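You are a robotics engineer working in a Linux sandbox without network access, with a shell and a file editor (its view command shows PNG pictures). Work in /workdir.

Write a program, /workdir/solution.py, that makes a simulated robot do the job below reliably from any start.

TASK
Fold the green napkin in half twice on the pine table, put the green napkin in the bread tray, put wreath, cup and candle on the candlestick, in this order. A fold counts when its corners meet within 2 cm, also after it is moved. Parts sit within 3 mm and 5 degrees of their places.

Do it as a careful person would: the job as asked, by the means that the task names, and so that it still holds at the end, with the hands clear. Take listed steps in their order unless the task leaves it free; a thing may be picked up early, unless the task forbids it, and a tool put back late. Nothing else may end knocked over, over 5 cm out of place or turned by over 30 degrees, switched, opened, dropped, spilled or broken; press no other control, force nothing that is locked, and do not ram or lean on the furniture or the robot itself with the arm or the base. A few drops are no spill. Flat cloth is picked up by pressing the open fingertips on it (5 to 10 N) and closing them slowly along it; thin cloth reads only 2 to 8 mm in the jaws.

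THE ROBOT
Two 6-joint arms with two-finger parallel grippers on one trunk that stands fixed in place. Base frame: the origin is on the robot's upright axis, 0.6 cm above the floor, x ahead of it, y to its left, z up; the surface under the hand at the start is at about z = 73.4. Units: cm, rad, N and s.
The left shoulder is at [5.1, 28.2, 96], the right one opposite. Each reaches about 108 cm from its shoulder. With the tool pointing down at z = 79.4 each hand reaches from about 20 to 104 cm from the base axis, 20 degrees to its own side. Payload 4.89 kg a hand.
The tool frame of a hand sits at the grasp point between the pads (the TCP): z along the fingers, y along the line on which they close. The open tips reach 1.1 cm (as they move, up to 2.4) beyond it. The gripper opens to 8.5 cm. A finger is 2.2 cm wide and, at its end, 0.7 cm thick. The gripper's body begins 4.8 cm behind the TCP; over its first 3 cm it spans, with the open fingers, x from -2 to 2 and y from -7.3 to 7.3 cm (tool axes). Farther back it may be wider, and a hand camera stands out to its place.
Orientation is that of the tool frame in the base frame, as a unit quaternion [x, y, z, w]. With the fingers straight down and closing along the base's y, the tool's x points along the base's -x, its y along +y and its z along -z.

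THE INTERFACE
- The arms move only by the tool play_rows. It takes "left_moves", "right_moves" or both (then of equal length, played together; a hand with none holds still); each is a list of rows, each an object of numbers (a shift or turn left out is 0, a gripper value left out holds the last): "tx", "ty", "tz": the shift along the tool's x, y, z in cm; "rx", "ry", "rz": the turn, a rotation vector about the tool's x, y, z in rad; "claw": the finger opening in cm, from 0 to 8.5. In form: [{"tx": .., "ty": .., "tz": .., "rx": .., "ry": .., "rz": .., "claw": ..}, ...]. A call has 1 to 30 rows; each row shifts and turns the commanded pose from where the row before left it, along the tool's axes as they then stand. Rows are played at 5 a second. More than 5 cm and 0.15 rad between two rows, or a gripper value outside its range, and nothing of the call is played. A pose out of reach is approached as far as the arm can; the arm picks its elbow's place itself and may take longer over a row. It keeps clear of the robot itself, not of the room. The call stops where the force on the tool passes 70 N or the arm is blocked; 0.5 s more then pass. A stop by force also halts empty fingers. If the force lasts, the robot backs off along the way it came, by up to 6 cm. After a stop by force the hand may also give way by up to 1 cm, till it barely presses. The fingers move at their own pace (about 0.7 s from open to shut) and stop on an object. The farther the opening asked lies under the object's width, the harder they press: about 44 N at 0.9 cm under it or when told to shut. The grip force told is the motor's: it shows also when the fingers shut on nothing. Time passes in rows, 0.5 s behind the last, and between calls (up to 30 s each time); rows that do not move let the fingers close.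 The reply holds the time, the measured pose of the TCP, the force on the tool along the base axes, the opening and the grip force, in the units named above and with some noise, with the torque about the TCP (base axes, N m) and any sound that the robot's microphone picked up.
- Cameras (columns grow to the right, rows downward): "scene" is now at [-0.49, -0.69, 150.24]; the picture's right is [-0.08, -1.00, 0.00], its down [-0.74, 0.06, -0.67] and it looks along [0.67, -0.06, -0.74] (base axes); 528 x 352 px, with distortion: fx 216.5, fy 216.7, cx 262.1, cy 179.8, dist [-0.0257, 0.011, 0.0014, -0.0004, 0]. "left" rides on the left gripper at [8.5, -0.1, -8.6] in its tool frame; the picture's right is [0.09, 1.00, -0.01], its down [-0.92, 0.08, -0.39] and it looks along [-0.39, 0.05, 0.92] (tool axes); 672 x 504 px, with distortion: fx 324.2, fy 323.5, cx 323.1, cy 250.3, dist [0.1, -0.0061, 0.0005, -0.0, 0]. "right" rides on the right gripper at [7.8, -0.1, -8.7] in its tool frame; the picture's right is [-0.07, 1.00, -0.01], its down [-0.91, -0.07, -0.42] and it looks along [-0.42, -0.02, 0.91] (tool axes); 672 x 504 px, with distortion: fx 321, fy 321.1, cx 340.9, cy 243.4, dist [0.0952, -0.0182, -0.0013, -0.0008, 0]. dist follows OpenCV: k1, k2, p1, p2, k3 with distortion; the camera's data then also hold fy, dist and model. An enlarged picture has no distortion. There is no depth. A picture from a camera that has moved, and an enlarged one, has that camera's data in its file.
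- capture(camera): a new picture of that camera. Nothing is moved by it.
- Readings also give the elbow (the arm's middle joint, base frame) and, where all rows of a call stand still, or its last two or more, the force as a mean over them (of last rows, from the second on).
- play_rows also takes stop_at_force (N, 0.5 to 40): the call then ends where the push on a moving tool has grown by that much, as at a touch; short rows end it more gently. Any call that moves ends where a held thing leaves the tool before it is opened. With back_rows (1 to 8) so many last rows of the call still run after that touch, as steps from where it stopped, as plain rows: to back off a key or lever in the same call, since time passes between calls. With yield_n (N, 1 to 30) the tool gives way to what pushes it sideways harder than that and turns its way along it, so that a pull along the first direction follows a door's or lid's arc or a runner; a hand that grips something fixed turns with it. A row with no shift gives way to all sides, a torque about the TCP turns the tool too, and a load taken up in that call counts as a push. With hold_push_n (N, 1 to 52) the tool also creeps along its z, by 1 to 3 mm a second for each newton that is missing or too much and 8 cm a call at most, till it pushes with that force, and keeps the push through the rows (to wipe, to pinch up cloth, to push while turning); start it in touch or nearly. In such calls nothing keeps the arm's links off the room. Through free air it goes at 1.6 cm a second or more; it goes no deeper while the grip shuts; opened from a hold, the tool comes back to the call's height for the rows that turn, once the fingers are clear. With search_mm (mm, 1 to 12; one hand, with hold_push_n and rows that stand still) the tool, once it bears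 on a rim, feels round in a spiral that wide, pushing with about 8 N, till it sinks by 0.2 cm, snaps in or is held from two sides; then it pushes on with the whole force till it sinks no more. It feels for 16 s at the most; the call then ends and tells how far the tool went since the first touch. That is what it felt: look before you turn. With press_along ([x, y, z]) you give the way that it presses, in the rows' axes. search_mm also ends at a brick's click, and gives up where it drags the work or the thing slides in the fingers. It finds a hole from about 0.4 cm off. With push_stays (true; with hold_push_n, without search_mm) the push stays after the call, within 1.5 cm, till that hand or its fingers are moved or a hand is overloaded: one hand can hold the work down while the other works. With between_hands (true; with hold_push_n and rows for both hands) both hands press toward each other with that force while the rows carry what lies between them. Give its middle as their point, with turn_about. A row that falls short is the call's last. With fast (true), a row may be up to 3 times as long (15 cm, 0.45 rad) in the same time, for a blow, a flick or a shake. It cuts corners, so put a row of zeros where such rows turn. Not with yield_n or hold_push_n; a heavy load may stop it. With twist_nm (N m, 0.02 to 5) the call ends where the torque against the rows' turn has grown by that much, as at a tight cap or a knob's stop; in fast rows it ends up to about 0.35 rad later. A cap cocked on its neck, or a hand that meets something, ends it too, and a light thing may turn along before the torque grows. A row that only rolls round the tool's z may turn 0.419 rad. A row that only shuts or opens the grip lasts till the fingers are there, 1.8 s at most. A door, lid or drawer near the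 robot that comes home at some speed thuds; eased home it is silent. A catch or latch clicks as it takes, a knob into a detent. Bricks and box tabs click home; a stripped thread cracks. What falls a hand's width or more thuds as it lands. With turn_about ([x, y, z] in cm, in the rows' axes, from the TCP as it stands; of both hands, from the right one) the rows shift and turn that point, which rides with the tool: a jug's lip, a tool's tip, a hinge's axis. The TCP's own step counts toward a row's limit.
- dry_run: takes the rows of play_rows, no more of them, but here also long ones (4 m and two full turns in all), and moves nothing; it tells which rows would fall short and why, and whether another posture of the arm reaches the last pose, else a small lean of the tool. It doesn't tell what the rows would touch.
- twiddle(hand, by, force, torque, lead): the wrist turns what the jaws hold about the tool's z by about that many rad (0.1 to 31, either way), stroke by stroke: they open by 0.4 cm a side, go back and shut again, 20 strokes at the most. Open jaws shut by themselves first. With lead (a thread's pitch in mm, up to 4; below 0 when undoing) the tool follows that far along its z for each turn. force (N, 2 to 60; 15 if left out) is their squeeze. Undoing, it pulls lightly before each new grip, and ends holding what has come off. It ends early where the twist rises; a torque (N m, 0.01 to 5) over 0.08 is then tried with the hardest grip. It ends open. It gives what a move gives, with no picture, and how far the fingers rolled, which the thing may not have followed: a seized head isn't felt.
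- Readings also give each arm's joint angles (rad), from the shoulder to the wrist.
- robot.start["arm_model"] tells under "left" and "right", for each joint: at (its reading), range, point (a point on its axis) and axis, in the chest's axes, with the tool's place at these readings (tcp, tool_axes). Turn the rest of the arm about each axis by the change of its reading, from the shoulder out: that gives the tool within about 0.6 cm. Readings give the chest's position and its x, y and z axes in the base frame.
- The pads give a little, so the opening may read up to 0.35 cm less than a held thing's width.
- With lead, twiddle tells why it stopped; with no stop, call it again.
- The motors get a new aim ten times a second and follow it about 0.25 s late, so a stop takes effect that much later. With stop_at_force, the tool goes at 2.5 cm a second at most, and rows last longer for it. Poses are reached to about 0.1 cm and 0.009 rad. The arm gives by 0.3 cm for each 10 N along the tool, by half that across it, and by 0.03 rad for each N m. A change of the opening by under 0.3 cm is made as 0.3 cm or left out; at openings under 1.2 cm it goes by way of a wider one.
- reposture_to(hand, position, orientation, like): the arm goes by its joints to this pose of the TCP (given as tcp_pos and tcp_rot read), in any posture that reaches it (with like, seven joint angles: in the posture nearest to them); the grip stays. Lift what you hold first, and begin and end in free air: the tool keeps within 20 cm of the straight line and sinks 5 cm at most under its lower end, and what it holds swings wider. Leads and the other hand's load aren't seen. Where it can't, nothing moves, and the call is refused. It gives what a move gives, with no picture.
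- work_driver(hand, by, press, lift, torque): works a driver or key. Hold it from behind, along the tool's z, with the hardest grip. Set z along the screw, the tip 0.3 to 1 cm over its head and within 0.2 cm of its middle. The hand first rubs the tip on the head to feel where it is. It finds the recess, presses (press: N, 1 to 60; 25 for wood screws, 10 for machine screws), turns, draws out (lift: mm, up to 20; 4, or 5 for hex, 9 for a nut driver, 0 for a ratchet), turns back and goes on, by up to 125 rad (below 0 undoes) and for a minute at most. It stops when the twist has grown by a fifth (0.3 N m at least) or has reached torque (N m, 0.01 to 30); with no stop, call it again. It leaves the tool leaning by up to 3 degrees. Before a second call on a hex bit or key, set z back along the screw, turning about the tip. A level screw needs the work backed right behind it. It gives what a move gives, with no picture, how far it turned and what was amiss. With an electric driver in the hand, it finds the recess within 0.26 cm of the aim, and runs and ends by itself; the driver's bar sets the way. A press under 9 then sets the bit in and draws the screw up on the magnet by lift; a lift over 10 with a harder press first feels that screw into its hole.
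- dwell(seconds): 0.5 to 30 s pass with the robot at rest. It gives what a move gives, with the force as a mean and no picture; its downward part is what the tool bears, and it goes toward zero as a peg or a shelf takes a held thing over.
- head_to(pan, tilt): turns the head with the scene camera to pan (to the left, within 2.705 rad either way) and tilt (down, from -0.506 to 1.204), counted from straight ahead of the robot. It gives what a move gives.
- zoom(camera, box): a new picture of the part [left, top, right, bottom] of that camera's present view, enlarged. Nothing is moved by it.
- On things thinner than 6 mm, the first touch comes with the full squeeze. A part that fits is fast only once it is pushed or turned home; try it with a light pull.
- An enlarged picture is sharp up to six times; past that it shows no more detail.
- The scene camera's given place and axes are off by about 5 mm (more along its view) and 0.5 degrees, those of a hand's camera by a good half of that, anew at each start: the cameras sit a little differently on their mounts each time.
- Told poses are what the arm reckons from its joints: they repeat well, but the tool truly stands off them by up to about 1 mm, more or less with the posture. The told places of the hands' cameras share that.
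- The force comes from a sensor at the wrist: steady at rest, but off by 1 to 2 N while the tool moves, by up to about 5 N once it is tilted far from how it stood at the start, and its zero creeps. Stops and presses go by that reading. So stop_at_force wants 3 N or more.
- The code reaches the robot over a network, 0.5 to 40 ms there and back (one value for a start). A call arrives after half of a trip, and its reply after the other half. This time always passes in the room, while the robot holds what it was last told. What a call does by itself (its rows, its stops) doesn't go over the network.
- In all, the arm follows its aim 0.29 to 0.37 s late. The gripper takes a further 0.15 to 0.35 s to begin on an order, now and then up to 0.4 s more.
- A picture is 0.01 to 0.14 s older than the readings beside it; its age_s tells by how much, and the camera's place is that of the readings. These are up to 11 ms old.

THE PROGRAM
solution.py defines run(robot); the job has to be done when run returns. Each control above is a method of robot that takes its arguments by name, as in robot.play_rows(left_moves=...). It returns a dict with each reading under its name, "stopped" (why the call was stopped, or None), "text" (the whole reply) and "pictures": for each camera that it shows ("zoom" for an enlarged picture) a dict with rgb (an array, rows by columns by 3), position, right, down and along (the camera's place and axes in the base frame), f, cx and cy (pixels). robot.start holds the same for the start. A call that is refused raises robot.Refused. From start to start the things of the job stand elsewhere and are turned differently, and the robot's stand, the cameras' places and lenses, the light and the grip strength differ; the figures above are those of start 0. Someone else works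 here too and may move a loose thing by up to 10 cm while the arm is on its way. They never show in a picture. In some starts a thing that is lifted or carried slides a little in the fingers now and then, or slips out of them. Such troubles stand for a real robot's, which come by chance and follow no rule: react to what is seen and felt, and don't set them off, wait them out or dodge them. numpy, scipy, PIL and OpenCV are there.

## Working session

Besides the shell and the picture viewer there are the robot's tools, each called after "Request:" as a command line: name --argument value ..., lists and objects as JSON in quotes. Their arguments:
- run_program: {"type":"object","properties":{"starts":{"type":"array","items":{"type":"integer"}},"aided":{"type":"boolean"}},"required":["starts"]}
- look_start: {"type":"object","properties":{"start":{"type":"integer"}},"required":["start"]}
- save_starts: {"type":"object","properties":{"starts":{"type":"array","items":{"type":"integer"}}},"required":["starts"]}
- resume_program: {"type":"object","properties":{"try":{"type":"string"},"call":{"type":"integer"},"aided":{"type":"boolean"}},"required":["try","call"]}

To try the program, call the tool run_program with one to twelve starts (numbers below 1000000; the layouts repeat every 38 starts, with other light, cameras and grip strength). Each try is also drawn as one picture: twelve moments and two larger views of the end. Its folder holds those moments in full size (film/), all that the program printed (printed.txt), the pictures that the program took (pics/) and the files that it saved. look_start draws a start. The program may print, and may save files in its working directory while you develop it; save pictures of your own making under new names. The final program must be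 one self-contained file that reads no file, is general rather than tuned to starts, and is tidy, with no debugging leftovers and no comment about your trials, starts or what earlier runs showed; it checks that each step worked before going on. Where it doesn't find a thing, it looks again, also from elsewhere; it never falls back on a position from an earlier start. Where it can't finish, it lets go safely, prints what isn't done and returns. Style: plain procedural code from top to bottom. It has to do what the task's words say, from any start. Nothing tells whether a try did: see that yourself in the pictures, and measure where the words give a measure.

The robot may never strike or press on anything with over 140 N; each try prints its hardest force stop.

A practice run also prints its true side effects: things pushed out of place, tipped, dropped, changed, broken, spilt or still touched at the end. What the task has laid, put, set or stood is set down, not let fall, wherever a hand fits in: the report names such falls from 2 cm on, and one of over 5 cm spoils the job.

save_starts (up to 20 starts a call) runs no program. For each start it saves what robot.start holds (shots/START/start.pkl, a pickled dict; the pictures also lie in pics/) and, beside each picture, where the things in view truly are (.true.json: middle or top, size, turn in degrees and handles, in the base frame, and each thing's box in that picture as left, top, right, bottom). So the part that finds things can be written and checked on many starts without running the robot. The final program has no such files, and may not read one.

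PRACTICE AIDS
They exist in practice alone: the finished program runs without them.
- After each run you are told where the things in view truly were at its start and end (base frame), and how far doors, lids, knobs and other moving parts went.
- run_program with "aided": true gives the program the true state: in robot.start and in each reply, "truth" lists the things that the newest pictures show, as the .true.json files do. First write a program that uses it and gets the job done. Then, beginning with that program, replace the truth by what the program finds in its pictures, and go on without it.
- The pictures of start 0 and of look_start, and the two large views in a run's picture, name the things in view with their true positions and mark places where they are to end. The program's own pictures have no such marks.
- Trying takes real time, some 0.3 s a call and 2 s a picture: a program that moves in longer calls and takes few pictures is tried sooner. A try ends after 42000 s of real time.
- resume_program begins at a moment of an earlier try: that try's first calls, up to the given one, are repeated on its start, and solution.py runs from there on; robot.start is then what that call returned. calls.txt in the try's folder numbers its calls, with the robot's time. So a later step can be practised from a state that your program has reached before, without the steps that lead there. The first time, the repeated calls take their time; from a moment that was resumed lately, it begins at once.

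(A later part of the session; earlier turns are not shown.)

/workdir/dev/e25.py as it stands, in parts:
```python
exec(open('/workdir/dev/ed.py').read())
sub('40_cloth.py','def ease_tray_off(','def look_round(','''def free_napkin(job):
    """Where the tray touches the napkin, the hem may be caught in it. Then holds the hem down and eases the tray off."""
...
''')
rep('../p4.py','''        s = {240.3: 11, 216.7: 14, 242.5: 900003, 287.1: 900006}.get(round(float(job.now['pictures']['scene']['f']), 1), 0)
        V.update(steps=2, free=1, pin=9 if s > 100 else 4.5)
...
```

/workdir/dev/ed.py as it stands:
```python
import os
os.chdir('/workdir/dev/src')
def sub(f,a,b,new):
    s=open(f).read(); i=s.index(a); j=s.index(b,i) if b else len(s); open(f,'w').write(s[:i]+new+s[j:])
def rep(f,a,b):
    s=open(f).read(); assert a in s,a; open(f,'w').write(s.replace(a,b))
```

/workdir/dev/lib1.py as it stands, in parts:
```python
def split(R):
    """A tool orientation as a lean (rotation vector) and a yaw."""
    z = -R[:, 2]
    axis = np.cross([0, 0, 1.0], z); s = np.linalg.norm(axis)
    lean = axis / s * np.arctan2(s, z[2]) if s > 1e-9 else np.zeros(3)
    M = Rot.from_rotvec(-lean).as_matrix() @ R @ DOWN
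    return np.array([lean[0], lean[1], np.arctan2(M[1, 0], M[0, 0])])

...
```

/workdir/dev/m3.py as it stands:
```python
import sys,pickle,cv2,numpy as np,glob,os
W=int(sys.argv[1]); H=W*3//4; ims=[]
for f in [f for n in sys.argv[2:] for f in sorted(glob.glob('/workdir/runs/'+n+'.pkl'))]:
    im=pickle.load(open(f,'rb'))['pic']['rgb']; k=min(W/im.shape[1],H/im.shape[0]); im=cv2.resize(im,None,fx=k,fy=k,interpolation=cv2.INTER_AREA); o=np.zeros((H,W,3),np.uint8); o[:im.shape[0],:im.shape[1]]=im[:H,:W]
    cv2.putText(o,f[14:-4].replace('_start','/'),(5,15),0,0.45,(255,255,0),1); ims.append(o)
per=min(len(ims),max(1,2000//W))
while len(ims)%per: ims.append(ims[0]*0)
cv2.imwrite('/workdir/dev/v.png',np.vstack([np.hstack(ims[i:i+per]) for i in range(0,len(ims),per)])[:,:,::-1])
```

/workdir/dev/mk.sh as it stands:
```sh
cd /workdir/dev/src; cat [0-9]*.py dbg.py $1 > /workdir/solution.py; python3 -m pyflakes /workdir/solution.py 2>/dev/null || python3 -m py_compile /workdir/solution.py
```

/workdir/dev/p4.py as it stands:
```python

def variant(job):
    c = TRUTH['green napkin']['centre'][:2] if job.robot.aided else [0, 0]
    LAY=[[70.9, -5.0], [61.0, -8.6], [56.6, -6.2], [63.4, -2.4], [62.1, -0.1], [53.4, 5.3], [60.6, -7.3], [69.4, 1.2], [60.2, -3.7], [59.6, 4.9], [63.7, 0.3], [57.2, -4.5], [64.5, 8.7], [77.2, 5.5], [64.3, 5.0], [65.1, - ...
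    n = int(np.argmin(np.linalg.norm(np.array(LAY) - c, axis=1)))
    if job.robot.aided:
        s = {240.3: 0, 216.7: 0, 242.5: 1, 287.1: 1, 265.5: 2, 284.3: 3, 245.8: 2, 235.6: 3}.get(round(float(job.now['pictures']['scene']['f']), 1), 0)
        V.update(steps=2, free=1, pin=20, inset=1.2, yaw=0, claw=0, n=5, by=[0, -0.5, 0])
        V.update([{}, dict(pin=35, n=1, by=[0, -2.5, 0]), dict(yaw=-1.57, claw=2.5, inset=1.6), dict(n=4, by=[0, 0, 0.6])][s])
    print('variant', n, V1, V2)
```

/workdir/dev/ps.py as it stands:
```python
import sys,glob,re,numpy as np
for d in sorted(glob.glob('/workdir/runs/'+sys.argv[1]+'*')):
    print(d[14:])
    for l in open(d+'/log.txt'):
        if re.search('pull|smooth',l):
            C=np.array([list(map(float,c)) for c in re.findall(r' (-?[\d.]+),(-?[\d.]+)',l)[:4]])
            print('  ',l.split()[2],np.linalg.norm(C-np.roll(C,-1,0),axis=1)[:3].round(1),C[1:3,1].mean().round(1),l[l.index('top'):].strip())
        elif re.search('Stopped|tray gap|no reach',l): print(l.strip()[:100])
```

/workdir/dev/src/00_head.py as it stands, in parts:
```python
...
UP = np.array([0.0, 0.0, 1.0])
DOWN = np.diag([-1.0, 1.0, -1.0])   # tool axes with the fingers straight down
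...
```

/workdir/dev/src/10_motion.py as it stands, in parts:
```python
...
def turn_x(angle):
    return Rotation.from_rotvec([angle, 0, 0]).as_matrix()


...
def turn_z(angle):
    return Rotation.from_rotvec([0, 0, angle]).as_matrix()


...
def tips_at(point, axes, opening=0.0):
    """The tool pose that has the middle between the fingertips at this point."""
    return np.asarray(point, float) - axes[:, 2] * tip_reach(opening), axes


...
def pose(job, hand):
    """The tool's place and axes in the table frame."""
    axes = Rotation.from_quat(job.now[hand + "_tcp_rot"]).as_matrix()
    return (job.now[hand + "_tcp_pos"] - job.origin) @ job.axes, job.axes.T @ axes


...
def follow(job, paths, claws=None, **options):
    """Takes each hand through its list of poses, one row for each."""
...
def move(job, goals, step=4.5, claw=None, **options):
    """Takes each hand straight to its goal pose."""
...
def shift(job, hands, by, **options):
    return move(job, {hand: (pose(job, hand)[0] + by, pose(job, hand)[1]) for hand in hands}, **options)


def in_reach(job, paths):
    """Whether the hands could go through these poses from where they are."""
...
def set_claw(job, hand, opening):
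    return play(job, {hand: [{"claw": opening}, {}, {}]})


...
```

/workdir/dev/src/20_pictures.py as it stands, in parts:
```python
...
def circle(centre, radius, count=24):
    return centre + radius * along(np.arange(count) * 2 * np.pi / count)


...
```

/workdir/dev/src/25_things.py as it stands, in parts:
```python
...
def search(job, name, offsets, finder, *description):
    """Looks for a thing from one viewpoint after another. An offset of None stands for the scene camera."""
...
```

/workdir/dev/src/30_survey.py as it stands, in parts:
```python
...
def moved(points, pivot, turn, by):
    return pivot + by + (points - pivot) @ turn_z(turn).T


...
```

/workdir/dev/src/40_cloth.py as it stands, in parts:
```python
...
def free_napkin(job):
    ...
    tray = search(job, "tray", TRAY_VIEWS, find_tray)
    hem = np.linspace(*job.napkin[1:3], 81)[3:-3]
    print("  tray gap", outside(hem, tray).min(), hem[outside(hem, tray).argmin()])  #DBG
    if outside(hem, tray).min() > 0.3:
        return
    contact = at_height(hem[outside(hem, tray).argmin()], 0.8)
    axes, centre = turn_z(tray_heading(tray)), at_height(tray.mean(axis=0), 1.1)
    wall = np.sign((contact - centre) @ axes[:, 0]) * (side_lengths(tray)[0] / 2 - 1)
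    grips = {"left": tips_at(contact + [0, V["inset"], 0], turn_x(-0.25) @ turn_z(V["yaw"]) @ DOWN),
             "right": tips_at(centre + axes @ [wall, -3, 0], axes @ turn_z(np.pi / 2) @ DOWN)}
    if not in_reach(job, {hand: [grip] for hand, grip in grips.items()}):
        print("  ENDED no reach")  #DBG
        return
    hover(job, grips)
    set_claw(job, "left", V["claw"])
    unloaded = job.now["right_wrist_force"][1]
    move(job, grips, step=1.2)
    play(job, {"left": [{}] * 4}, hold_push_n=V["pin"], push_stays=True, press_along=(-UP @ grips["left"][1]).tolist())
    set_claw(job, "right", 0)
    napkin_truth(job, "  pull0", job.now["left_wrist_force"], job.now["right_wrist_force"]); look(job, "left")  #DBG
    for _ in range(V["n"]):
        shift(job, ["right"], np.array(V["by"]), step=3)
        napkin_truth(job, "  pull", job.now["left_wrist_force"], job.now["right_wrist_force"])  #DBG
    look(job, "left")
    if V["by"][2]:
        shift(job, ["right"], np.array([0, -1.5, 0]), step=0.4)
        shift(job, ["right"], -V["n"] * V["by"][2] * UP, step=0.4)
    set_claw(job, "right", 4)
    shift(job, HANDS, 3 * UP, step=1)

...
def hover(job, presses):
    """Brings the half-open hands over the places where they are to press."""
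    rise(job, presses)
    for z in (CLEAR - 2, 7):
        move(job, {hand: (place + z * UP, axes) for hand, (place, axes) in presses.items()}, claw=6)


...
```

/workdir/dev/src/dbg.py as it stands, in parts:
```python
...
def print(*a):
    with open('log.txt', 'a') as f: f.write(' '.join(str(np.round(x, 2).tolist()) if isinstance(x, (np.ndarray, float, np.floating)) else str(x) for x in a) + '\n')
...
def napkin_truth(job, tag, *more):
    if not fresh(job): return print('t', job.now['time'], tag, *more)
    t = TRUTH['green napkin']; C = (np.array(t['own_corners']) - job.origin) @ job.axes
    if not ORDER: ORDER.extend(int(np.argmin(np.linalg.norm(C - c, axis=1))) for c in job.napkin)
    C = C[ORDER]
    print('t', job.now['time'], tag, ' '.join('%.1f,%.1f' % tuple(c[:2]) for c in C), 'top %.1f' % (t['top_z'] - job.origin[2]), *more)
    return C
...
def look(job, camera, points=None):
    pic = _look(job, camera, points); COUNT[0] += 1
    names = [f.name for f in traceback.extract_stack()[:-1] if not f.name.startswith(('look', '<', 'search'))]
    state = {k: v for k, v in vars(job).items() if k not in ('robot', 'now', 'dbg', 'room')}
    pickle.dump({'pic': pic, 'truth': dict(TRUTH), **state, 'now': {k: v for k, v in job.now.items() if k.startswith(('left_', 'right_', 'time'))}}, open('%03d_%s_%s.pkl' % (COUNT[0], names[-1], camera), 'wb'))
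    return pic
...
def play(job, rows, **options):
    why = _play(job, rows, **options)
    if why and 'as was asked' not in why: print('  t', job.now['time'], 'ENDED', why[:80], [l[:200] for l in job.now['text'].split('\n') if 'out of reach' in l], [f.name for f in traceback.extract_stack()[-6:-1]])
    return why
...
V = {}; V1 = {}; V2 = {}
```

```bash
cd /workdir/dev; grep -E "lifted|laid|FOLD|closed" ../runs/034_start900006/log.txt | cut -c1-170; ls ../runs/034_start900006 | grep -E "scene|misses_left" | sed -n 14,34p | tr '\n' ' '
```

```text
t 153.5 ~closed -1.9,24.0 -0.5,-14.6 35.2,-15.8 36.7,24.2 top 3.3 0.16 0.16
t 156.4 ~lifted -1.1,24.0 -0.3,-14.6 26.6,-15.7 28.3,24.2 top 19.2 [[26.6, -15.8], [28.3, 24.2]] [24, 35, 77, 64]
t 163.8 ~laid 30.0,23.1 28.6,-16.3 30.1,-15.7 28.6,24.2 top 3.5
t 171.0 ~lifted -1.0,24.0 -0.4,-14.6 24.4,-15.9 26.3,24.0 top 19.2 [[24.3, -16.0], [26.3, 24.0]] [23, 32, 81, 59]
t 178.3 ~laid 28.0,22.8 26.4,-16.6 27.8,-16.1 26.7,23.9 top 3.5
t 185.4 ~lifted -1.0,23.9 -0.4,-14.6 24.5,-16.0 26.4,23.9 top 19.2 [[24.4, -16.1], [26.5, 23.9]] [25, 31, 81, 61]
t 192.7 ~laid 28.3,22.6 26.5,-16.8 26.9,-16.0 25.5,24.0 top 3.7
t 195.4 FOLD 28.0,23.2,1.2 28.2,-15.3,0.0 26.9,-15.8,0.0 25.4,24.2,0.0 | pairs 2.9 1.4 max 40.01 top 2.2
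t 204.9 FOLD 28.0,23.2,1.2 28.2,-15.3,0.0 26.9,-15.8,0.0 25.4,24.2,0.0 | pairs 2.9 1.4 max 40.01 top 2.2 [1.28, -0.65, -0.19, -0.4]
t 237.9 ~closed 0.1,16.1 37.2,13.6 36.8,12.6 -0.7,13.4 top 2.7 0.16 0.16
t 240.8 ~lifted 0.1,16.1 28.1,14.1 27.6,13.2 -0.5,13.3 top 18.2 [[28.3, -2.5], [27.9, 13.8]] [38, 40, 88, 81]
t 248.3 ~laid 30.3,13.2 30.7,13.9 29.7,13.5 29.3,11.6 top 3.2
t 251.1 FOLD 30.3,12.9,0.2 30.7,13.9,0.2 29.7,13.5,0.0 29.9,11.6,1.7 | pairs 2.0 1.1 max 2.94 top 3.2
t 261.2 FOLD 30.4,13.1,0.2 30.7,13.9,0.2 29.7,13.5,0.0 30.0,11.6,0.2 | pairs 1.6 1.1 max 2.44 top 2.5 [1.02, -0.3, 1.42, -1.45]
039_track_outline_scene.pkl 042_track_outline_scene.pkl 045_track_outline_scene.pkl 048_track_outline_scene.pkl 051_track_outline_scene.pkl 054_track_outline_scene.pkl 057_track_outline_scene.pkl 060_hem_misses_left.pkl 062_track_outline_scene.pkl 065_hem_misses_left.pkl 067_track_outline_scene.pkl 070_hem_misses_left.pkl 072_track_outline_scene.pkl 075_fold_scene.pkl 076_fold_scene.pkl 077_track_outline_scene.pkl 080_track_outline_scene.pkl 083_track_outline_scene.pkl 086_track_outline_scene.pkl 089_track_outline_scene.pkl 092_hem_misses_left.pkl 
```

```bash
cd /workdir/dev; python3 m3.py 660 '034_start900006/057*' '034_start900006/072*' '034_start900006/094*' '037_start87/*outline_scene' '037_start90/*outline_scene' '037_start90/020*'
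```

```text
(no output)
```

View /workdir/dev/v.png

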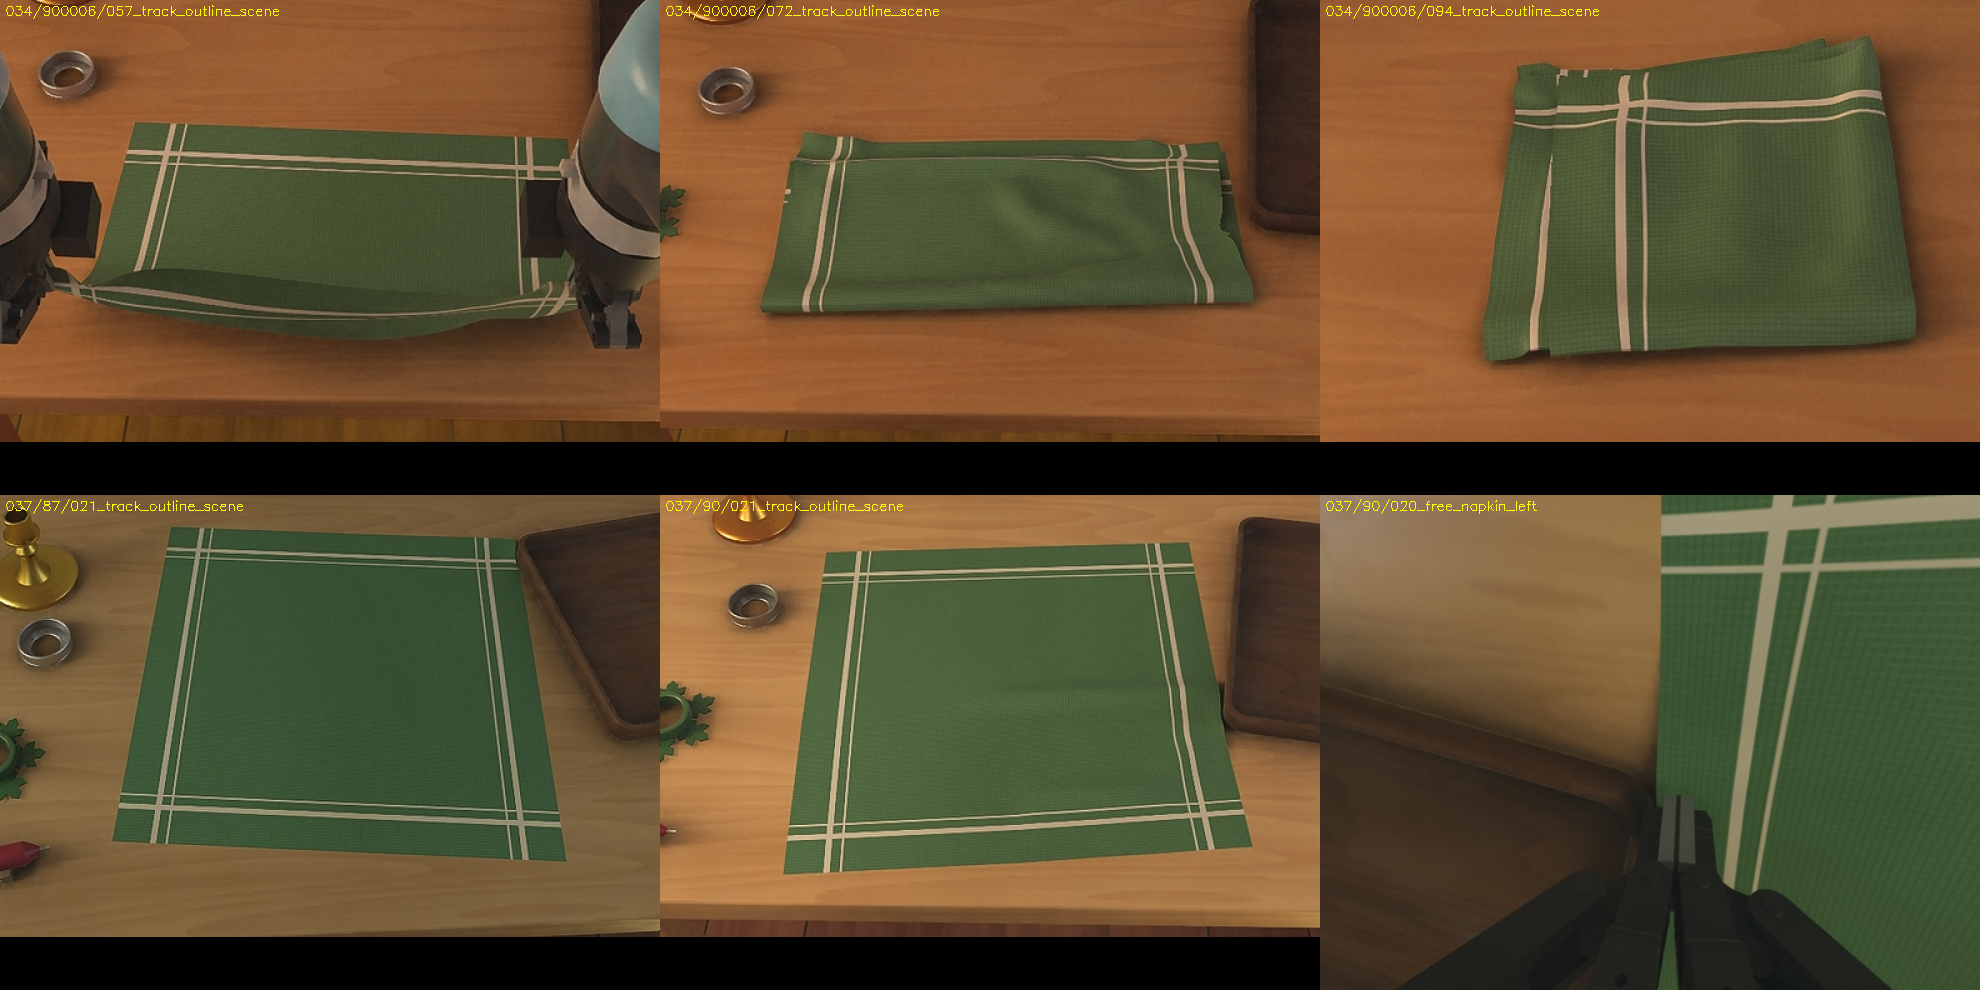

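```bash
cd /workdir/dev; cat > e26.py <<'E'
exec(open('/workdir/dev/ed.py').read())
rep('40_cloth.py','''        shift(job, ["right"], np.array(V["by"]), step=3)''','''        shift(job, ["right"], np.array(V["by"]), step=V["step"])''')
rep('40_cloth.py','turn_x(-0.25) @ turn_z(V["yaw"]) @ DOWN),','turn_x(V["lean"]) @ turn_z(V["yaw"]) @ DOWN, V["claw"]),')
sub('../p4.py','        V.update(steps=2','    print(','''        V.update(steps=2, free=1, pin=10, inset=6.5, yaw=0, claw=6, n=8, by=[0, -0.5, 0], lean=0)
        V.update([dict(step=0.00834), dict(step=0.0167, claw=0, inset=4, lean=-0.1)][s])
''')
E
python3 e26.py; sh mk.sh ../p4.py
```

```text
(no output)
```

Request:
run_program --starts '[11,14,900003,900006]' --aided true

```text
start 11: the program ran to its end; ended at 163 s after 75 calls; force stops 0; side effects: none; picture: runs/038_start11/film.png
truly, at the start (base frame, cm): green napkin middle [57.2, -4.5, 73.6], its own corners [[37.5, 15.8, 73.6], [36.9, -24.2, 73.6], [76.7, -24.8, 74.1], [77.5, 15.2, 73.6]], 100% lying open; pine table top [68.6, -53.3, 73.6], turned -177.0 degrees; bread tray top [65.1, -40.2, 74.2], turned -77.0 degrees; brass candlestick middle [70.5, 27.7, 78.4], turned 99.0 degrees; leaf wreath middle [47.0, 27.6, 74.4], turned -167.0 degrees; drip cup middle [60.9, 24.7, 74.4], turned -110.0 degrees; red candle middle [35.4, 27.8, 75.0], turned -164.0 degrees; bread tray middle [65.1, -40.2, 74.9], turned -77.0 degrees; candle rest middle [35.3, 28.1, 74.1], turned -74.0 degrees; door lever middle [99.9, 60.2, 101.7], turned to -0.0 degrees (shut 0.0, open 40.0)
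truly, at the end (base frame, cm): green napkin middle [58.6, -5.7, 73.7], its own corners [[38.1, 13.7, 73.6], [39.4, -26.3, 73.6], [76.5, -25.1, 74.2], [78.1, 14.3, 73.6]], 99% lying open; pine table top [68.6, -53.3, 73.6], turned -177.0 degrees; bread tray top [66.5, -44.1, 74.2], turned -79.0 degrees; brass candlestick middle [70.5, 27.7, 78.4], turned 99.0 degrees; leaf wreath middle [47.0, 27.6, 74.4], turned -167.0 degrees; drip cup middle [60.9, 24.7, 74.4], turned -110.0 degrees; red candle middle [35.4, 27.8, 75.0], turned -164.0 degrees
truly, parts that move: door lever turns from 0 (shut) to 40 (open) degrees: -0 at the start, -0 to -0 on the way, -0 at the end

start 14: the program ran to its end; ended at 164 s after 75 calls; force stops 0; side effects: none; picture: runs/038_start14/film.png
truly, at the start (base frame, cm): green napkin middle [64.3, 5.0, 73.3], its own corners [[43.7, 24.3, 73.3], [45.0, -15.6, 73.3], [84.9, -14.4, 73.3], [83.6, 25.6, 73.3]], 100% lying open; pine table top [74.3, -44.5, 73.3], turned 179.0 degrees; bread tray top [69.8, -31.5, 73.8], turned -99.0 degrees; brass candlestick middle [89.1, 32.9, 77.9], turned -72.0 degrees; leaf wreath middle [59.5, 36.1, 74.0], turned -85.0 degrees; drip cup middle [74.2, 30.2, 74.0], turned -152.0 degrees; red candle middle [47.0, 39.5, 74.6], turned 87.0 degrees; candle rest middle [47.0, 39.8, 73.8], turned -93.0 degrees; bread tray middle [69.8, -31.5, 74.4], turned -99.0 degrees
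truly, at the end (base frame, cm): green napkin middle [63.7, 3.9, 73.3], its own corners [[43.9, 23.8, 73.3], [45.4, -16.2, 73.3], [82.5, -16.6, 73.3], [83.9, 23.4, 73.3]], 99% lying open; pine table top [74.3, -44.5, 73.3], turned 179.0 degrees; bread tray top [69.2, -35.9, 73.8], turned -98.0 degrees; brass candlestick middle [89.1, 32.9, 77.9], turned -72.0 degrees; leaf wreath middle [59.5, 36.1, 74.0], turned -85.0 degrees; drip cup middle [74.2, 30.2, 74.0], turned -152.0 degrees; red candle middle [47.0, 39.5, 74.6], turned 87.0 degrees

start 900003: the program ran to its end; ended at 111 s after 67 calls; force stops 0; side effects: none; picture: runs/038_start900003/film.png
truly, at the start (base frame, cm): green napkin middle [57.2, -4.5, 73.6], its own corners [[37.5, 15.8, 73.6], [36.9, -24.2, 73.6], [76.7, -24.8, 74.1], [77.5, 15.2, 73.6]], 100% lying open; pine table top [68.6, -53.3, 73.6], turned -177.0 degrees; bread tray top [65.1, -40.2, 74.2], turned -77.0 degrees; brass candlestick middle [70.5, 27.7, 78.4], turned 99.0 degrees; leaf wreath middle [47.0, 27.6, 74.4], turned -167.0 degrees; drip cup middle [60.9, 24.7, 74.4], turned -110.0 degrees; red candle middle [35.4, 27.8, 75.0], turned -164.0 degrees; bread tray middle [65.1, -40.2, 74.9], turned -77.0 degrees
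truly, at the end (base frame, cm): green napkin middle [58.2, -5.4, 73.7], its own corners [[37.9, 14.2, 73.6], [38.8, -25.8, 73.6], [76.0, -25.2, 73.6], [77.9, 14.6, 73.6]], 100% lying open; pine table top [68.6, -53.3, 73.6], turned -177.0 degrees; bread tray top [66.8, -44.7, 74.2], turned -77.0 degrees; brass candlestick middle [70.5, 27.7, 78.4], turned 99.0 degrees; leaf wreath middle [47.0, 27.6, 74.4], turned -167.0 degrees; drip cup middle [60.9, 24.7, 74.4], turned -110.0 degrees; red candle middle [35.4, 27.8, 75.0], turned -164.0 degrees

start 900006: the program ran to its end; ended at 109 s after 67 calls; force stops 0; side effects: none; picture: runs/038_start900006/film.png
truly, at the start (base frame, cm): green napkin middle [64.3, 5.0, 73.3], its own corners [[43.7, 24.3, 73.3], [45.0, -15.6, 73.3], [84.9, -14.4, 73.3], [83.6, 25.6, 73.3]], 100% lying open; pine table top [74.3, -44.5, 73.3], turned 179.0 degrees; bread tray top [69.8, -31.5, 73.8], turned -99.0 degrees; brass candlestick middle [89.1, 32.9, 77.9], turned -72.0 degrees; leaf wreath middle [59.5, 36.1, 74.0], turned -85.0 degrees; drip cup middle [74.2, 30.2, 74.0], turned -152.0 degrees; red candle middle [47.0, 39.5, 74.6], turned 87.0 degrees; candle rest middle [47.0, 39.8, 73.8], turned -93.0 degrees; bread tray middle [69.8, -31.5, 74.4], turned -99.0 degrees
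truly, at the end (base frame, cm): green napkin middle [63.8, 3.6, 73.4], its own corners [[43.9, 23.3, 73.3], [46.7, -16.6, 73.3], [82.4, -17.0, 73.3], [83.9, 23.0, 73.3]], 98% lying open; pine table top [74.3, -44.5, 73.3], turned 179.0 degrees; bread tray top [69.1, -36.0, 73.8], turned -98.0 degrees; brass candlestick middle [89.1, 32.9, 77.9], turned -72.0 degrees; leaf wreath middle [59.5, 36.1, 74.0], turned -85.0 degrees; drip cup middle [74.2, 30.2, 74.0], turned -152.0 degrees; red candle middle [47.0, 39.5, 74.6], turned 87.0 degrees
```

```bash
cd /workdir/dev; python3 ps.py 038
```

```text
038_start11
tray gap -0.97 [43.49, -28.93, 0.1]
   pull0 [40.  38.5 39. ] -27.6 top 1.1 [-0.4, 0.0, 10.5] [-0.9, -0.4, 0.2]
   pull [40.  38.4 39.3] -28.0 top 0.9 [0.0, -0.3, 10.5] [-1.6, 2.7, 0.1]
   pull [40.  37.8 39.6] -28.4 top 1.1 [0.6, -1.6, 10.4] [-1.3, 4.0, -0.2]
   pull [40.  37.4 39.5] -28.8 top 1.3 [0.8, -2.0, 10.5] [-1.5, 5.0, -0.1]
   pull [40.  37.3 39.7] -29.2 top 1.3 [0.8, -2.2, 10.4] [-2.3, 6.2, 0.1]
   pull [40.  37.2 39.4] -29.0 top 1.3 [0.0, -0.7, 10.5] [-0.4, 1.0, 0.0]
   pull [40.  37.2 39.4] -29.0 top 1.3 [-0.2, -0.7, 10.8] [0.5, 1.1, -0.1]
   pull [40.  37.2 39.4] -29.0 top 1.3 [-0.1, -0.6, 10.7] [0.4, 1.3, 0.0]
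   pull [40.  37.2 39.4] -29.0 top 1.3 [-0.2, -0.4, 10.9] [0.7, 0.7, -0.2]
   smooth [40.  37.1 39.4] -29.0 top 1.3
038_start14
tray gap -0.24 [17.75, -14.44, 0.1]
   pull0 [40.1 39.2 40. ] -14.5 top 0.7 [-0.6, 0.3, 9.9] [0.0, 0.1, 0.3]
   pull [40.1 38.3 40. ] -14.8 top 1.3 [-0.5, -0.4, 10.0] [0.1, 3.3, 0.1]
   pull [40.1 36.8 40. ] -15.4 top 1.9 [-0.8, -1.0, 10.2] [0.3, 4.5, 0.1]
   pull [40.1 36.9 40.1] -15.4 top 1.7 [-0.9, -0.7, 9.9] [0.1, 1.3, -0.1]
   pull [40.1 36.9 40.1] -15.4 top 1.7 [-0.7, -0.9, 10.2] [-0.1, 1.4, 0.1]
   pull [40.1 36.9 40.1] -15.4 top 1.7 [-0.9, -0.7, 10.0] [-0.2, 1.3, 0.2]
   pull [40.1 36.9 40.1] -15.4 top 1.7 [-0.7, -0.8, 10.3] [0.3, 1.3, -0.3]
   pull [40.1 36.9 40.1] -15.4 top 1.7 [-0.6, -0.4, 10.1] [0.1, 1.6, 0.1]
   pull [40.1 36.9 40.1] -15.4 top 1.7 [-0.9, -0.7, 10.1] [-0.2, 1.5, 0.1]
   smooth [40.1 37.1 40.1] -15.4 top 1.5
038_start900003
tray gap -1.25 [43.02, -28.91, 0.1]
   pull0 [40.  39.8 39.6] -27.6 top 0.8 [-1.0, 2.1, 9.8] [-1.3, -0.6, -0.2]
   pull [39.9 38.3 40. ] -28.2 top 1.2 [0.5, 0.2, 9.5] [-2.2, 3.5, -1.2]
   pull [40.  37.6 40. ] -28.6 top 1.3 [2.2, -1.3, 10.2] [-2.8, 4.9, 0.0]
   pull [40.  37.4 40. ] -28.8 top 1.4 [2.1, -2.0, 9.8] [-3.5, 6.5, -0.2]
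   pull [40.  37.  39.7] -28.8 top 1.3 [2.0, -0.8, 10.2] [0.3, 1.1, -0.1]
   pull [40.  37.  39.7] -28.8 top 1.3 [1.5, -0.6, 10.2] [0.3, 1.0, -0.9]
   pull [40.  37.  39.7] -28.8 top 1.3 [1.7, -0.6, 10.1] [-0.6, 1.5, -0.7]
   pull [40.  37.  39.7] -28.8 top 1.3 [1.8, -0.8, 10.3] [0.5, 1.1, -0.5]
   pull [40.  37.  39.7] -28.8 top 1.3 [1.6, -0.6, 10.6] [-0.2, 0.5, -0.1]
   smooth [40.  37.2 39.8] -28.8 top 1.2
038_start900006
tray gap -0.24 [17.73, -14.31, 0.1]
   pull0 [40.1 39.8 39.9] -13.9 top 0.5 [-1.9, 1.6, 9.6] [-0.2, 0.0, -0.1]
   pull [40.1 38.1 40. ] -14.8 top 1.3 [-0.1, -1.0, 10.5] [-0.2, 3.8, -0.1]
   pull [40.  37.3 40. ] -15.1 top 1.5 [-0.7, -1.8, 10.7] [0.4, 5.7, -0.1]
   pull [40.  35.4 40. ] -15.6 top 1.8 [-0.2, -2.0, 10.7] [0.0, 0.4, -0.2]
   pull [40.  35.4 40. ] -15.6 top 1.8 [-0.7, -1.8, 10.5] [0.4, 1.3, 0.3]
   pull [40.  35.4 40. ] -15.6 top 1.8 [-0.5, -1.7, 10.7] [-0.1, 1.8, 0.1]
   pull [40.  35.4 40. ] -15.6 top 1.8 [-0.8, -2.0, 10.3] [0.2, 1.9, -0.2]
   pull [40.  35.4 40. ] -15.6 top 1.8 [-0.3, -2.1, 10.5] [-0.2, 1.6, 0.3]
   pull [40.  35.4 40. ] -15.6 top 1.8 [-0.4, -1.7, 10.5] [-0.3, 0.9, -0.3]
   smooth [40.1 35.7 40. ] -15.6 top 1.8
```

```bash
cd /workdir/dev; cat > e27.py <<'E'
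exec(open('/workdir/dev/ed.py').read())
rep('40_cloth.py','''        shift(job, ["right"], np.array(V["by"]), step=V["step"])''','''        place, turn = V.setdefault("p0", pose(job, "right"))
        follow(job, {"right": [(moved(place, contact, V["twist"] * np.sin(k * np.pi / 5), 0) + np.array(V["by"]) * (_ + k / 60), turn_z(V["twist"] * np.sin(k * np.pi / 5)) @ turn) for k in range(1, 61)]})''')
rep('40_cloth.py','''    if not in_reach(job, {hand: [grip] for''','''    if V.get("lift"):
        g = {"right": tips_at(centre + axes @ [wall * 0.6, abs(wall), 0], axes @ DOWN)}
        hover(job, g); move(job, g, step=1.2); set_claw(job, "right", 0)
        for k in range(5):
            shift(job, g, 1.3 * UP + [0, -0.15, 0], step=0.3)
            napkin_truth(job, "  pull", job.now["right_wrist_force"]); look(job, "scene", circle(contact, 15))
        for k in range(2):
            play(job, {"right": [{"tz": -1}, {"tz": 1}] * 15})
            napkin_truth(job, "  pull", job.now["right_wrist_force"]); look(job, "scene", circle(contact, 15))
        shift(job, g, -6.5 * UP + [0, -0.7, 0], step=0.3); set_claw(job, "right", 4)
        return
    if not in_reach(job, {hand: [grip] for''')
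sub('../p4.py','        V.update(steps=2','    print(','''        V.update(steps=2, free=1, pin=10, inset=1.2, yaw=0, claw=0, n=10, by=[0, -0.15, 0], lean=-0.25, twist=0)
        V.update([dict(pin=18), dict(twist=0.06), dict(lift=1), dict(inset=4, lean=-0.1, by=[0, -0.08, 0], twist=0.1, pin=6)][s])
''')
E
python3 e27.py; sh mk.sh ../p4.py
```

```text
(no output)
```

Request:
run_program --starts '[11,14,900003,900006,49,52,87,90]' --aided true

```text
start 11: the program ran to its end; ended at 191 s after 81 calls; force stops 0; side effects: none; picture: runs/039_start11/film.png
truly, at the start (base frame, cm): green napkin middle [57.2, -4.5, 73.6], its own corners [[37.5, 15.8, 73.6], [36.9, -24.2, 73.6], [76.7, -24.8, 74.1], [77.5, 15.2, 73.6]], 100% lying open; pine table top [68.6, -53.3, 73.6], turned -177.0 degrees; bread tray top [65.1, -40.2, 74.2], turned -77.0 degrees; brass candlestick middle [70.5, 27.7, 78.4], turned 99.0 degrees; leaf wreath middle [47.0, 27.6, 74.4], turned -167.0 degrees; drip cup middle [60.9, 24.7, 74.4], turned -110.0 degrees; red candle middle [35.4, 27.8, 75.0], turned -164.0 degrees; bread tray middle [65.1, -40.2, 74.9], turned -77.0 degrees; candle rest middle [35.3, 28.1, 74.1], turned -74.0 degrees; door lever middle [99.9, 60.2, 101.7], turned to -0.0 degrees (shut 0.0, open 40.0)
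truly, at the end (base frame, cm): green napkin middle [57.9, -5.3, 73.6], its own corners [[38.2, 15.1, 73.6], [37.5, -24.9, 73.6], [76.2, -25.5, 74.0], [78.2, 14.3, 73.6]], 100% lying open; pine table top [68.6, -53.3, 73.6], turned -177.0 degrees; bread tray top [65.7, -41.6, 74.2], turned -76.0 degrees; brass candlestick middle [70.5, 27.7, 78.4], turned 99.0 degrees; leaf wreath middle [47.0, 27.6, 74.4], turned -167.0 degrees; drip cup middle [60.9, 24.7, 74.4], turned -110.0 degrees; red candle middle [35.4, 27.8, 75.0], turned -164.0 degrees
truly, parts that move: door lever turns from 0 (shut) to 40 (open) degrees: -0 at the start, -0 to -0 on the way, -0 at the end

start 14: the program ran to its end; ended at 193 s after 81 calls; force stops 0; side effects: none; picture: runs/039_start14/film.png
truly, at the start (base frame, cm): green napkin middle [64.3, 5.0, 73.3], its own corners [[43.7, 24.3, 73.3], [45.0, -15.6, 73.3], [84.9, -14.4, 73.3], [83.6, 25.6, 73.3]], 100% lying open; pine table top [74.3, -44.5, 73.3], turned 179.0 degrees; bread tray top [69.8, -31.5, 73.8], turned -99.0 degrees; brass candlestick middle [89.1, 32.9, 77.9], turned -72.0 degrees; leaf wreath middle [59.5, 36.1, 74.0], turned -85.0 degrees; drip cup middle [74.2, 30.2, 74.0], turned -152.0 degrees; red candle middle [47.0, 39.5, 74.6], turned 87.0 degrees; candle rest middle [47.0, 39.8, 73.8], turned -93.0 degrees; bread tray middle [69.8, -31.5, 74.4], turned -99.0 degrees
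truly, at the end (base frame, cm): green napkin middle [64.0, 3.9, 73.3], its own corners [[43.4, 23.3, 73.3], [45.7, -16.6, 73.3], [84.4, -15.6, 73.3], [83.4, 24.4, 73.3]], 100% lying open; pine table top [74.3, -44.5, 73.3], turned 179.0 degrees; bread tray top [69.8, -32.7, 73.8], turned -99.0 degrees; brass candlestick middle [89.1, 32.9, 77.9], turned -72.0 degrees; leaf wreath middle [59.5, 36.1, 74.0], turned -85.0 degrees; drip cup middle [74.2, 30.2, 74.0], turned -152.0 degrees; red candle middle [47.0, 39.5, 74.6], turned 87.0 degrees

start 900003: the program ran to its end; ended at 193 s after 81 calls; force stops 0; side effects: none; picture: runs/039_start900003/film.png
truly, at the start (base frame, cm): green napkin middle [57.2, -4.5, 73.6], its own corners [[37.5, 15.8, 73.6], [36.9, -24.2, 73.6], [76.7, -24.8, 74.1], [77.5, 15.2, 73.6]], 100% lying open; pine table top [68.6, -53.3, 73.6], turned -177.0 degrees; bread tray top [65.1, -40.2, 74.2], turned -77.0 degrees; brass candlestick middle [70.5, 27.7, 78.4], turned 99.0 degrees; leaf wreath middle [47.0, 27.6, 74.4], turned -167.0 degrees; drip cup middle [60.9, 24.7, 74.4], turned -110.0 degrees; red candle middle [35.4, 27.8, 75.0], turned -164.0 degrees; bread tray middle [65.1, -40.2, 74.9], turned -77.0 degrees
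truly, at the end (base frame, cm): green napkin middle [57.9, -5.3, 73.7], its own corners [[38.4, 15.1, 73.6], [37.7, -24.9, 73.6], [75.9, -25.8, 74.2], [78.4, 13.9, 73.6]], 100% lying open; pine table top [68.6, -53.3, 73.6], turned -177.0 degrees; bread tray top [65.6, -41.5, 74.2], turned -76.0 degrees; brass candlestick middle [70.5, 27.7, 78.4], turned 99.0 degrees; leaf wreath middle [47.0, 27.6, 74.4], turned -167.0 degrees; drip cup middle [60.9, 24.7, 74.4], turned -110.0 degrees; red candle middle [35.4, 27.8, 75.0], turned -164.0 degrees

start 900006: the program ran to its end; ended at 192 s after 81 calls; force stops 0; side effects: none; picture: runs/039_start900006/film.png
truly, at the start (base frame, cm): green napkin middle [64.3, 5.0, 73.3], its own corners [[43.7, 24.3, 73.3], [45.0, -15.6, 73.3], [84.9, -14.4, 73.3], [83.6, 25.6, 73.3]], 100% lying open; pine table top [74.3, -44.5, 73.3], turned 179.0 degrees; bread tray top [69.8, -31.5, 73.8], turned -99.0 degrees; brass candlestick middle [89.1, 32.9, 77.9], turned -72.0 degrees; leaf wreath middle [59.5, 36.1, 74.0], turned -85.0 degrees; drip cup middle [74.2, 30.2, 74.0], turned -152.0 degrees; red candle middle [47.0, 39.5, 74.6], turned 87.0 degrees; candle rest middle [47.0, 39.8, 73.8], turned -93.0 degrees; bread tray middle [69.8, -31.5, 74.4], turned -99.0 degrees
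truly, at the end (base frame, cm): green napkin middle [63.8, 3.3, 73.3], its own corners [[43.6, 23.0, 73.3], [45.9, -16.9, 73.3], [83.4, -16.7, 73.3], [83.6, 23.3, 73.3]], 100% lying open; pine table top [74.3, -44.5, 73.3], turned 179.0 degrees; bread tray top [69.9, -32.7, 73.8], turned -99.0 degrees; brass candlestick middle [89.1, 32.9, 77.9], turned -72.0 degrees; leaf wreath middle [59.5, 36.1, 74.0], turned -85.0 degrees; drip cup middle [74.2, 30.2, 74.0], turned -152.0 degrees; red candle middle [47.0, 39.5, 74.6], turned 87.0 degrees

start 49: the program ran to its end; ended at 76 s after 73 calls; force stops 0; side effects: none; picture: runs/039_start49/film.png
truly, at the start (base frame, cm): green napkin middle [57.2, -4.5, 73.6], its own corners [[37.5, 15.8, 73.6], [36.9, -24.2, 73.6], [76.7, -24.8, 74.1], [77.5, 15.2, 73.6]], 100% lying open; pine table top [68.6, -53.3, 73.6], turned -177.0 degrees; bread tray top [65.1, -40.2, 74.2], turned -77.0 degrees; brass candlestick middle [70.5, 27.7, 78.4], turned 99.0 degrees; leaf wreath middle [47.0, 27.6, 74.4], turned -167.0 degrees; drip cup middle [60.9, 24.7, 74.4], turned -110.0 degrees; red candle middle [35.4, 27.8, 75.0], turned -164.0 degrees; candle rest middle [35.3, 28.1, 74.1], turned -74.0 degrees; bread tray middle [65.1, -40.2, 74.9], turned -77.0 degrees; door lever middle [99.9, 60.2, 101.7], turned to -0.0 degrees (shut 0.0, open 40.0)
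truly, at the end (base frame, cm): green napkin middle [58.9, -6.7, 73.6], its own corners [[39.6, 13.9, 73.6], [38.4, -26.1, 73.6], [76.8, -27.0, 74.1], [79.6, 12.7, 73.6]], 100% lying open; pine table top [68.6, -53.3, 73.6], turned -177.0 degrees; bread tray top [65.1, -41.7, 74.2], turned -79.0 degrees; brass candlestick middle [70.5, 27.7, 78.4], turned 99.0 degrees; leaf wreath middle [47.0, 27.6, 74.4], turned -167.0 degrees; drip cup middle [60.9, 24.7, 74.4], turned -110.0 degrees; red candle middle [35.4, 27.8, 75.0], turned -164.0 degrees
truly, parts that move: door lever turns from 0 (shut) to 40 (open) degrees: -0 at the start, -0 to -0 on the way, -0 at the end

start 52: the program ran to its end; ended at 79 s after 73 calls; force stops 0; side effects: none; picture: runs/039_start52/film.png
truly, at the start (base frame, cm): green napkin middle [64.3, 5.0, 73.3], its own corners [[43.7, 24.3, 73.3], [45.0, -15.6, 73.3], [84.9, -14.4, 73.3], [83.6, 25.6, 73.3]], 100% lying open; pine table top [74.3, -44.5, 73.3], turned 179.0 degrees; bread tray top [69.8, -31.5, 73.8], turned -99.0 degrees; brass candlestick middle [89.1, 32.9, 77.9], turned -72.0 degrees; leaf wreath middle [59.5, 36.1, 74.0], turned -85.0 degrees; drip cup middle [74.2, 30.2, 74.0], turned -152.0 degrees; red candle middle [47.0, 39.5, 74.6], turned 87.0 degrees; candle rest middle [47.0, 39.8, 73.8], turned -93.0 degrees; bread tray middle [69.8, -31.5, 74.4], turned -99.0 degrees
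truly, at the end (base frame, cm): green napkin middle [63.4, 2.2, 73.4], its own corners [[42.7, 21.0, 73.3], [46.8, -18.8, 73.3], [83.1, -17.4, 73.3], [82.6, 22.6, 73.3]], 99% lying open; pine table top [74.3, -44.5, 73.3], turned 179.0 degrees; bread tray top [69.9, -33.1, 73.9], turned -98.0 degrees; brass candlestick middle [89.1, 32.9, 77.9], turned -72.0 degrees; leaf wreath middle [59.5, 36.1, 74.0], turned -85.0 degrees; drip cup middle [74.2, 30.2, 74.0], turned -152.0 degrees; red candle middle [47.0, 39.5, 74.6], turned 87.0 degrees

start 87: the program ran to its end; ended at 194 s after 81 calls; force stops 0; side effects: none; picture: runs/039_start87/film.png
truly, at the start (base frame, cm): green napkin middle [57.2, -4.5, 73.6], its own corners [[37.5, 15.8, 73.6], [36.9, -24.2, 73.6], [76.7, -24.8, 74.1], [77.5, 15.2, 73.6]], 100% lying open; pine table top [68.6, -53.3, 73.6], turned -177.0 degrees; bread tray top [65.1, -40.2, 74.2], turned -77.0 degrees; brass candlestick middle [70.5, 27.7, 78.4], turned 99.0 degrees; leaf wreath middle [47.0, 27.6, 74.4], turned -167.0 degrees; drip cup middle [60.9, 24.7, 74.4], turned -110.0 degrees; red candle middle [35.4, 27.8, 75.0], turned -164.0 degrees; candle rest middle [35.3, 28.1, 74.1], turned -74.0 degrees; bread tray middle [65.1, -40.2, 74.9], turned -77.0 degrees
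truly, at the end (base frame, cm): green napkin middle [57.6, -4.8, 73.6], its own corners [[37.6, 15.1, 73.6], [37.8, -24.9, 73.6], [75.5, -24.5, 73.6], [77.6, 15.0, 73.6]], 100% lying open; pine table top [68.6, -53.3, 73.6], turned -177.0 degrees; bread tray top [65.5, -42.4, 74.2], turned -77.0 degrees; brass candlestick middle [70.5, 27.7, 78.4], turned 99.0 degrees; leaf wreath middle [47.0, 27.6, 74.4], turned -167.0 degrees; drip cup middle [60.9, 24.7, 74.4], turned -110.0 degrees; red candle middle [35.4, 27.8, 75.0], turned -164.0 degrees

start 90: the program ran to its end; ended at 192 s after 81 calls; force stops 0; side effects: none; picture: runs/039_start90/film.png
truly, at the start (base frame, cm): green napkin middle [64.3, 5.0, 73.3], its own corners [[43.7, 24.3, 73.3], [45.0, -15.6, 73.3], [84.9, -14.4, 73.3], [83.6, 25.6, 73.3]], 100% lying open; pine table top [74.3, -44.5, 73.3], turned 179.0 degrees; bread tray top [69.8, -31.5, 73.8], turned -99.0 degrees; brass candlestick middle [89.1, 32.9, 77.9], turned -72.0 degrees; leaf wreath middle [59.5, 36.1, 74.0], turned -85.0 degrees; drip cup middle [74.2, 30.2, 74.0], turned -152.0 degrees; red candle middle [47.0, 39.5, 74.6], turned 87.0 degrees; candle rest middle [47.0, 39.8, 73.8], turned -93.0 degrees; bread tray middle [69.8, -31.5, 74.4], turned -99.0 degrees
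truly, at the end (base frame, cm): green napkin middle [63.9, 4.2, 73.4], its own corners [[43.7, 23.6, 73.3], [47.2, -16.2, 73.3], [82.8, -16.0, 73.3], [83.7, 24.0, 73.3]], 100% lying open; pine table top [74.3, -44.5, 73.3], turned 179.0 degrees; bread tray top [69.7, -32.1, 73.8], turned -100.0 degrees; brass candlestick middle [89.1, 32.9, 77.9], turned -72.0 degrees; leaf wreath middle [59.5, 36.1, 74.0], turned -85.0 degrees; drip cup middle [74.2, 30.2, 74.0], turned -152.0 degrees; red candle middle [47.0, 39.5, 74.6], turned 87.0 degrees
```

```bash
cd /workdir/dev; cat > ps2.py <<'E'
import sys,glob,re,numpy as np
for d in sorted(glob.glob('/workdir/runs/'+sys.argv[1]+'*')):
    o=[]
    for l in open(d+'/log.txt'):
        if re.search('pull|smooth',l):
            C=np.array([list(map(float,c)) for c in re.findall(r' (-?[\d.]+),(-?[\d.]+)',l)[:4]]); F=re.findall(r'\[.*?\]',l)
            o.append('%.1f/%s/%s'%(np.linalg.norm(C[1]-C[2]),l[l.index('top'):].split()[1],eval(F[-1])[1] if F else ''))
        elif re.search('Stopped|no reach',l): o.append(l.strip()[:100])
    print(d[14:],*o)
E
python3 ps2.py 039
```

```text
039_start11 40.0/0.7/-1.0 40.0/0.7/-1.5 40.0/0.7/1.3 40.0/0.7/5.9 39.9/0.7/7.8 39.9/0.7/0.5 39.8/0.7/0.7 39.8/0.7/1.1 38.8/0.7/2.3 38.6/0.7/2.8 38.5/0.7/3.6 38.7/0.7/
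039_start14 39.8/0.6/-0.1 39.8/0.6/-0.1 39.8/0.6/5.4 39.7/0.6/5.9 39.6/0.6/6.0 39.5/0.6/5.6 38.9/1.1/5.7 38.5/1.3/6.0 38.7/1.3/0.6 38.7/1.3/0.3 38.7/1.3/0.3 38.7/1.2/
039_start49 39.8/2.0/1.1 39.6/3.3/0.7 39.4/4.6/0.1 39.1/5.9/1.1 38.8/7.2/0.4 38.6/7.2/0.3 38.5/7.2/0.6 38.4/0.9/
039_start52 39.6/1.9/0.4 39.3/3.2/0.4 38.5/4.6/0.8 37.7/6.0/0.6 37.0/7.3/0.8 36.1/7.3/1.0 35.8/7.3/-0.1 36.3/1.8/
039_start87 39.6/0.6/0.6 38.4/0.8/0.9 37.6/1.0/0.9 37.5/1.0/1.0 37.6/1.0/0.7 37.6/1.0/0.9 37.6/1.0/0.6 37.6/1.0/0.8 37.6/1.0/0.2 37.6/1.0/0.9 37.6/1.0/0.6 37.7/1.0/
039_start90 39.9/0.6/0.8 38.8/1.1/-0.6 38.1/1.1/-0.4 38.0/1.2/-0.5 37.5/1.4/0.0 37.0/1.6/0.3 36.5/1.6/0.5 36.0/1.7/0.5 35.7/1.7/0.9 35.6/1.8/-0.5 35.6/1.8/-0.5 35.6/1.8/
039_start900003 39.9/0.7/-1.5 39.9/0.7/-3.3 40.1/0.7/0.3 39.9/0.7/0.3 39.1/1.1/1.6 39.0/1.1/1.5 39.0/1.2/1.3 38.8/1.2/1.5 38.2/1.2/2.6 38.1/1.3/3.3 38.0/1.3/2.5 38.2/1.2/
039_start900006 39.9/0.6/-0.1 39.6/0.6/-2.6 39.2/0.8/-0.6 37.8/1.0/-0.4 37.7/1.1/0.2 37.7/1.1/0.5 37.7/1.1/0.5 37.5/1.3/0.8 37.2/1.4/-0.6 37.2/1.4/-0.9 37.2/1.4/-0.2 37.5/1.3/
```

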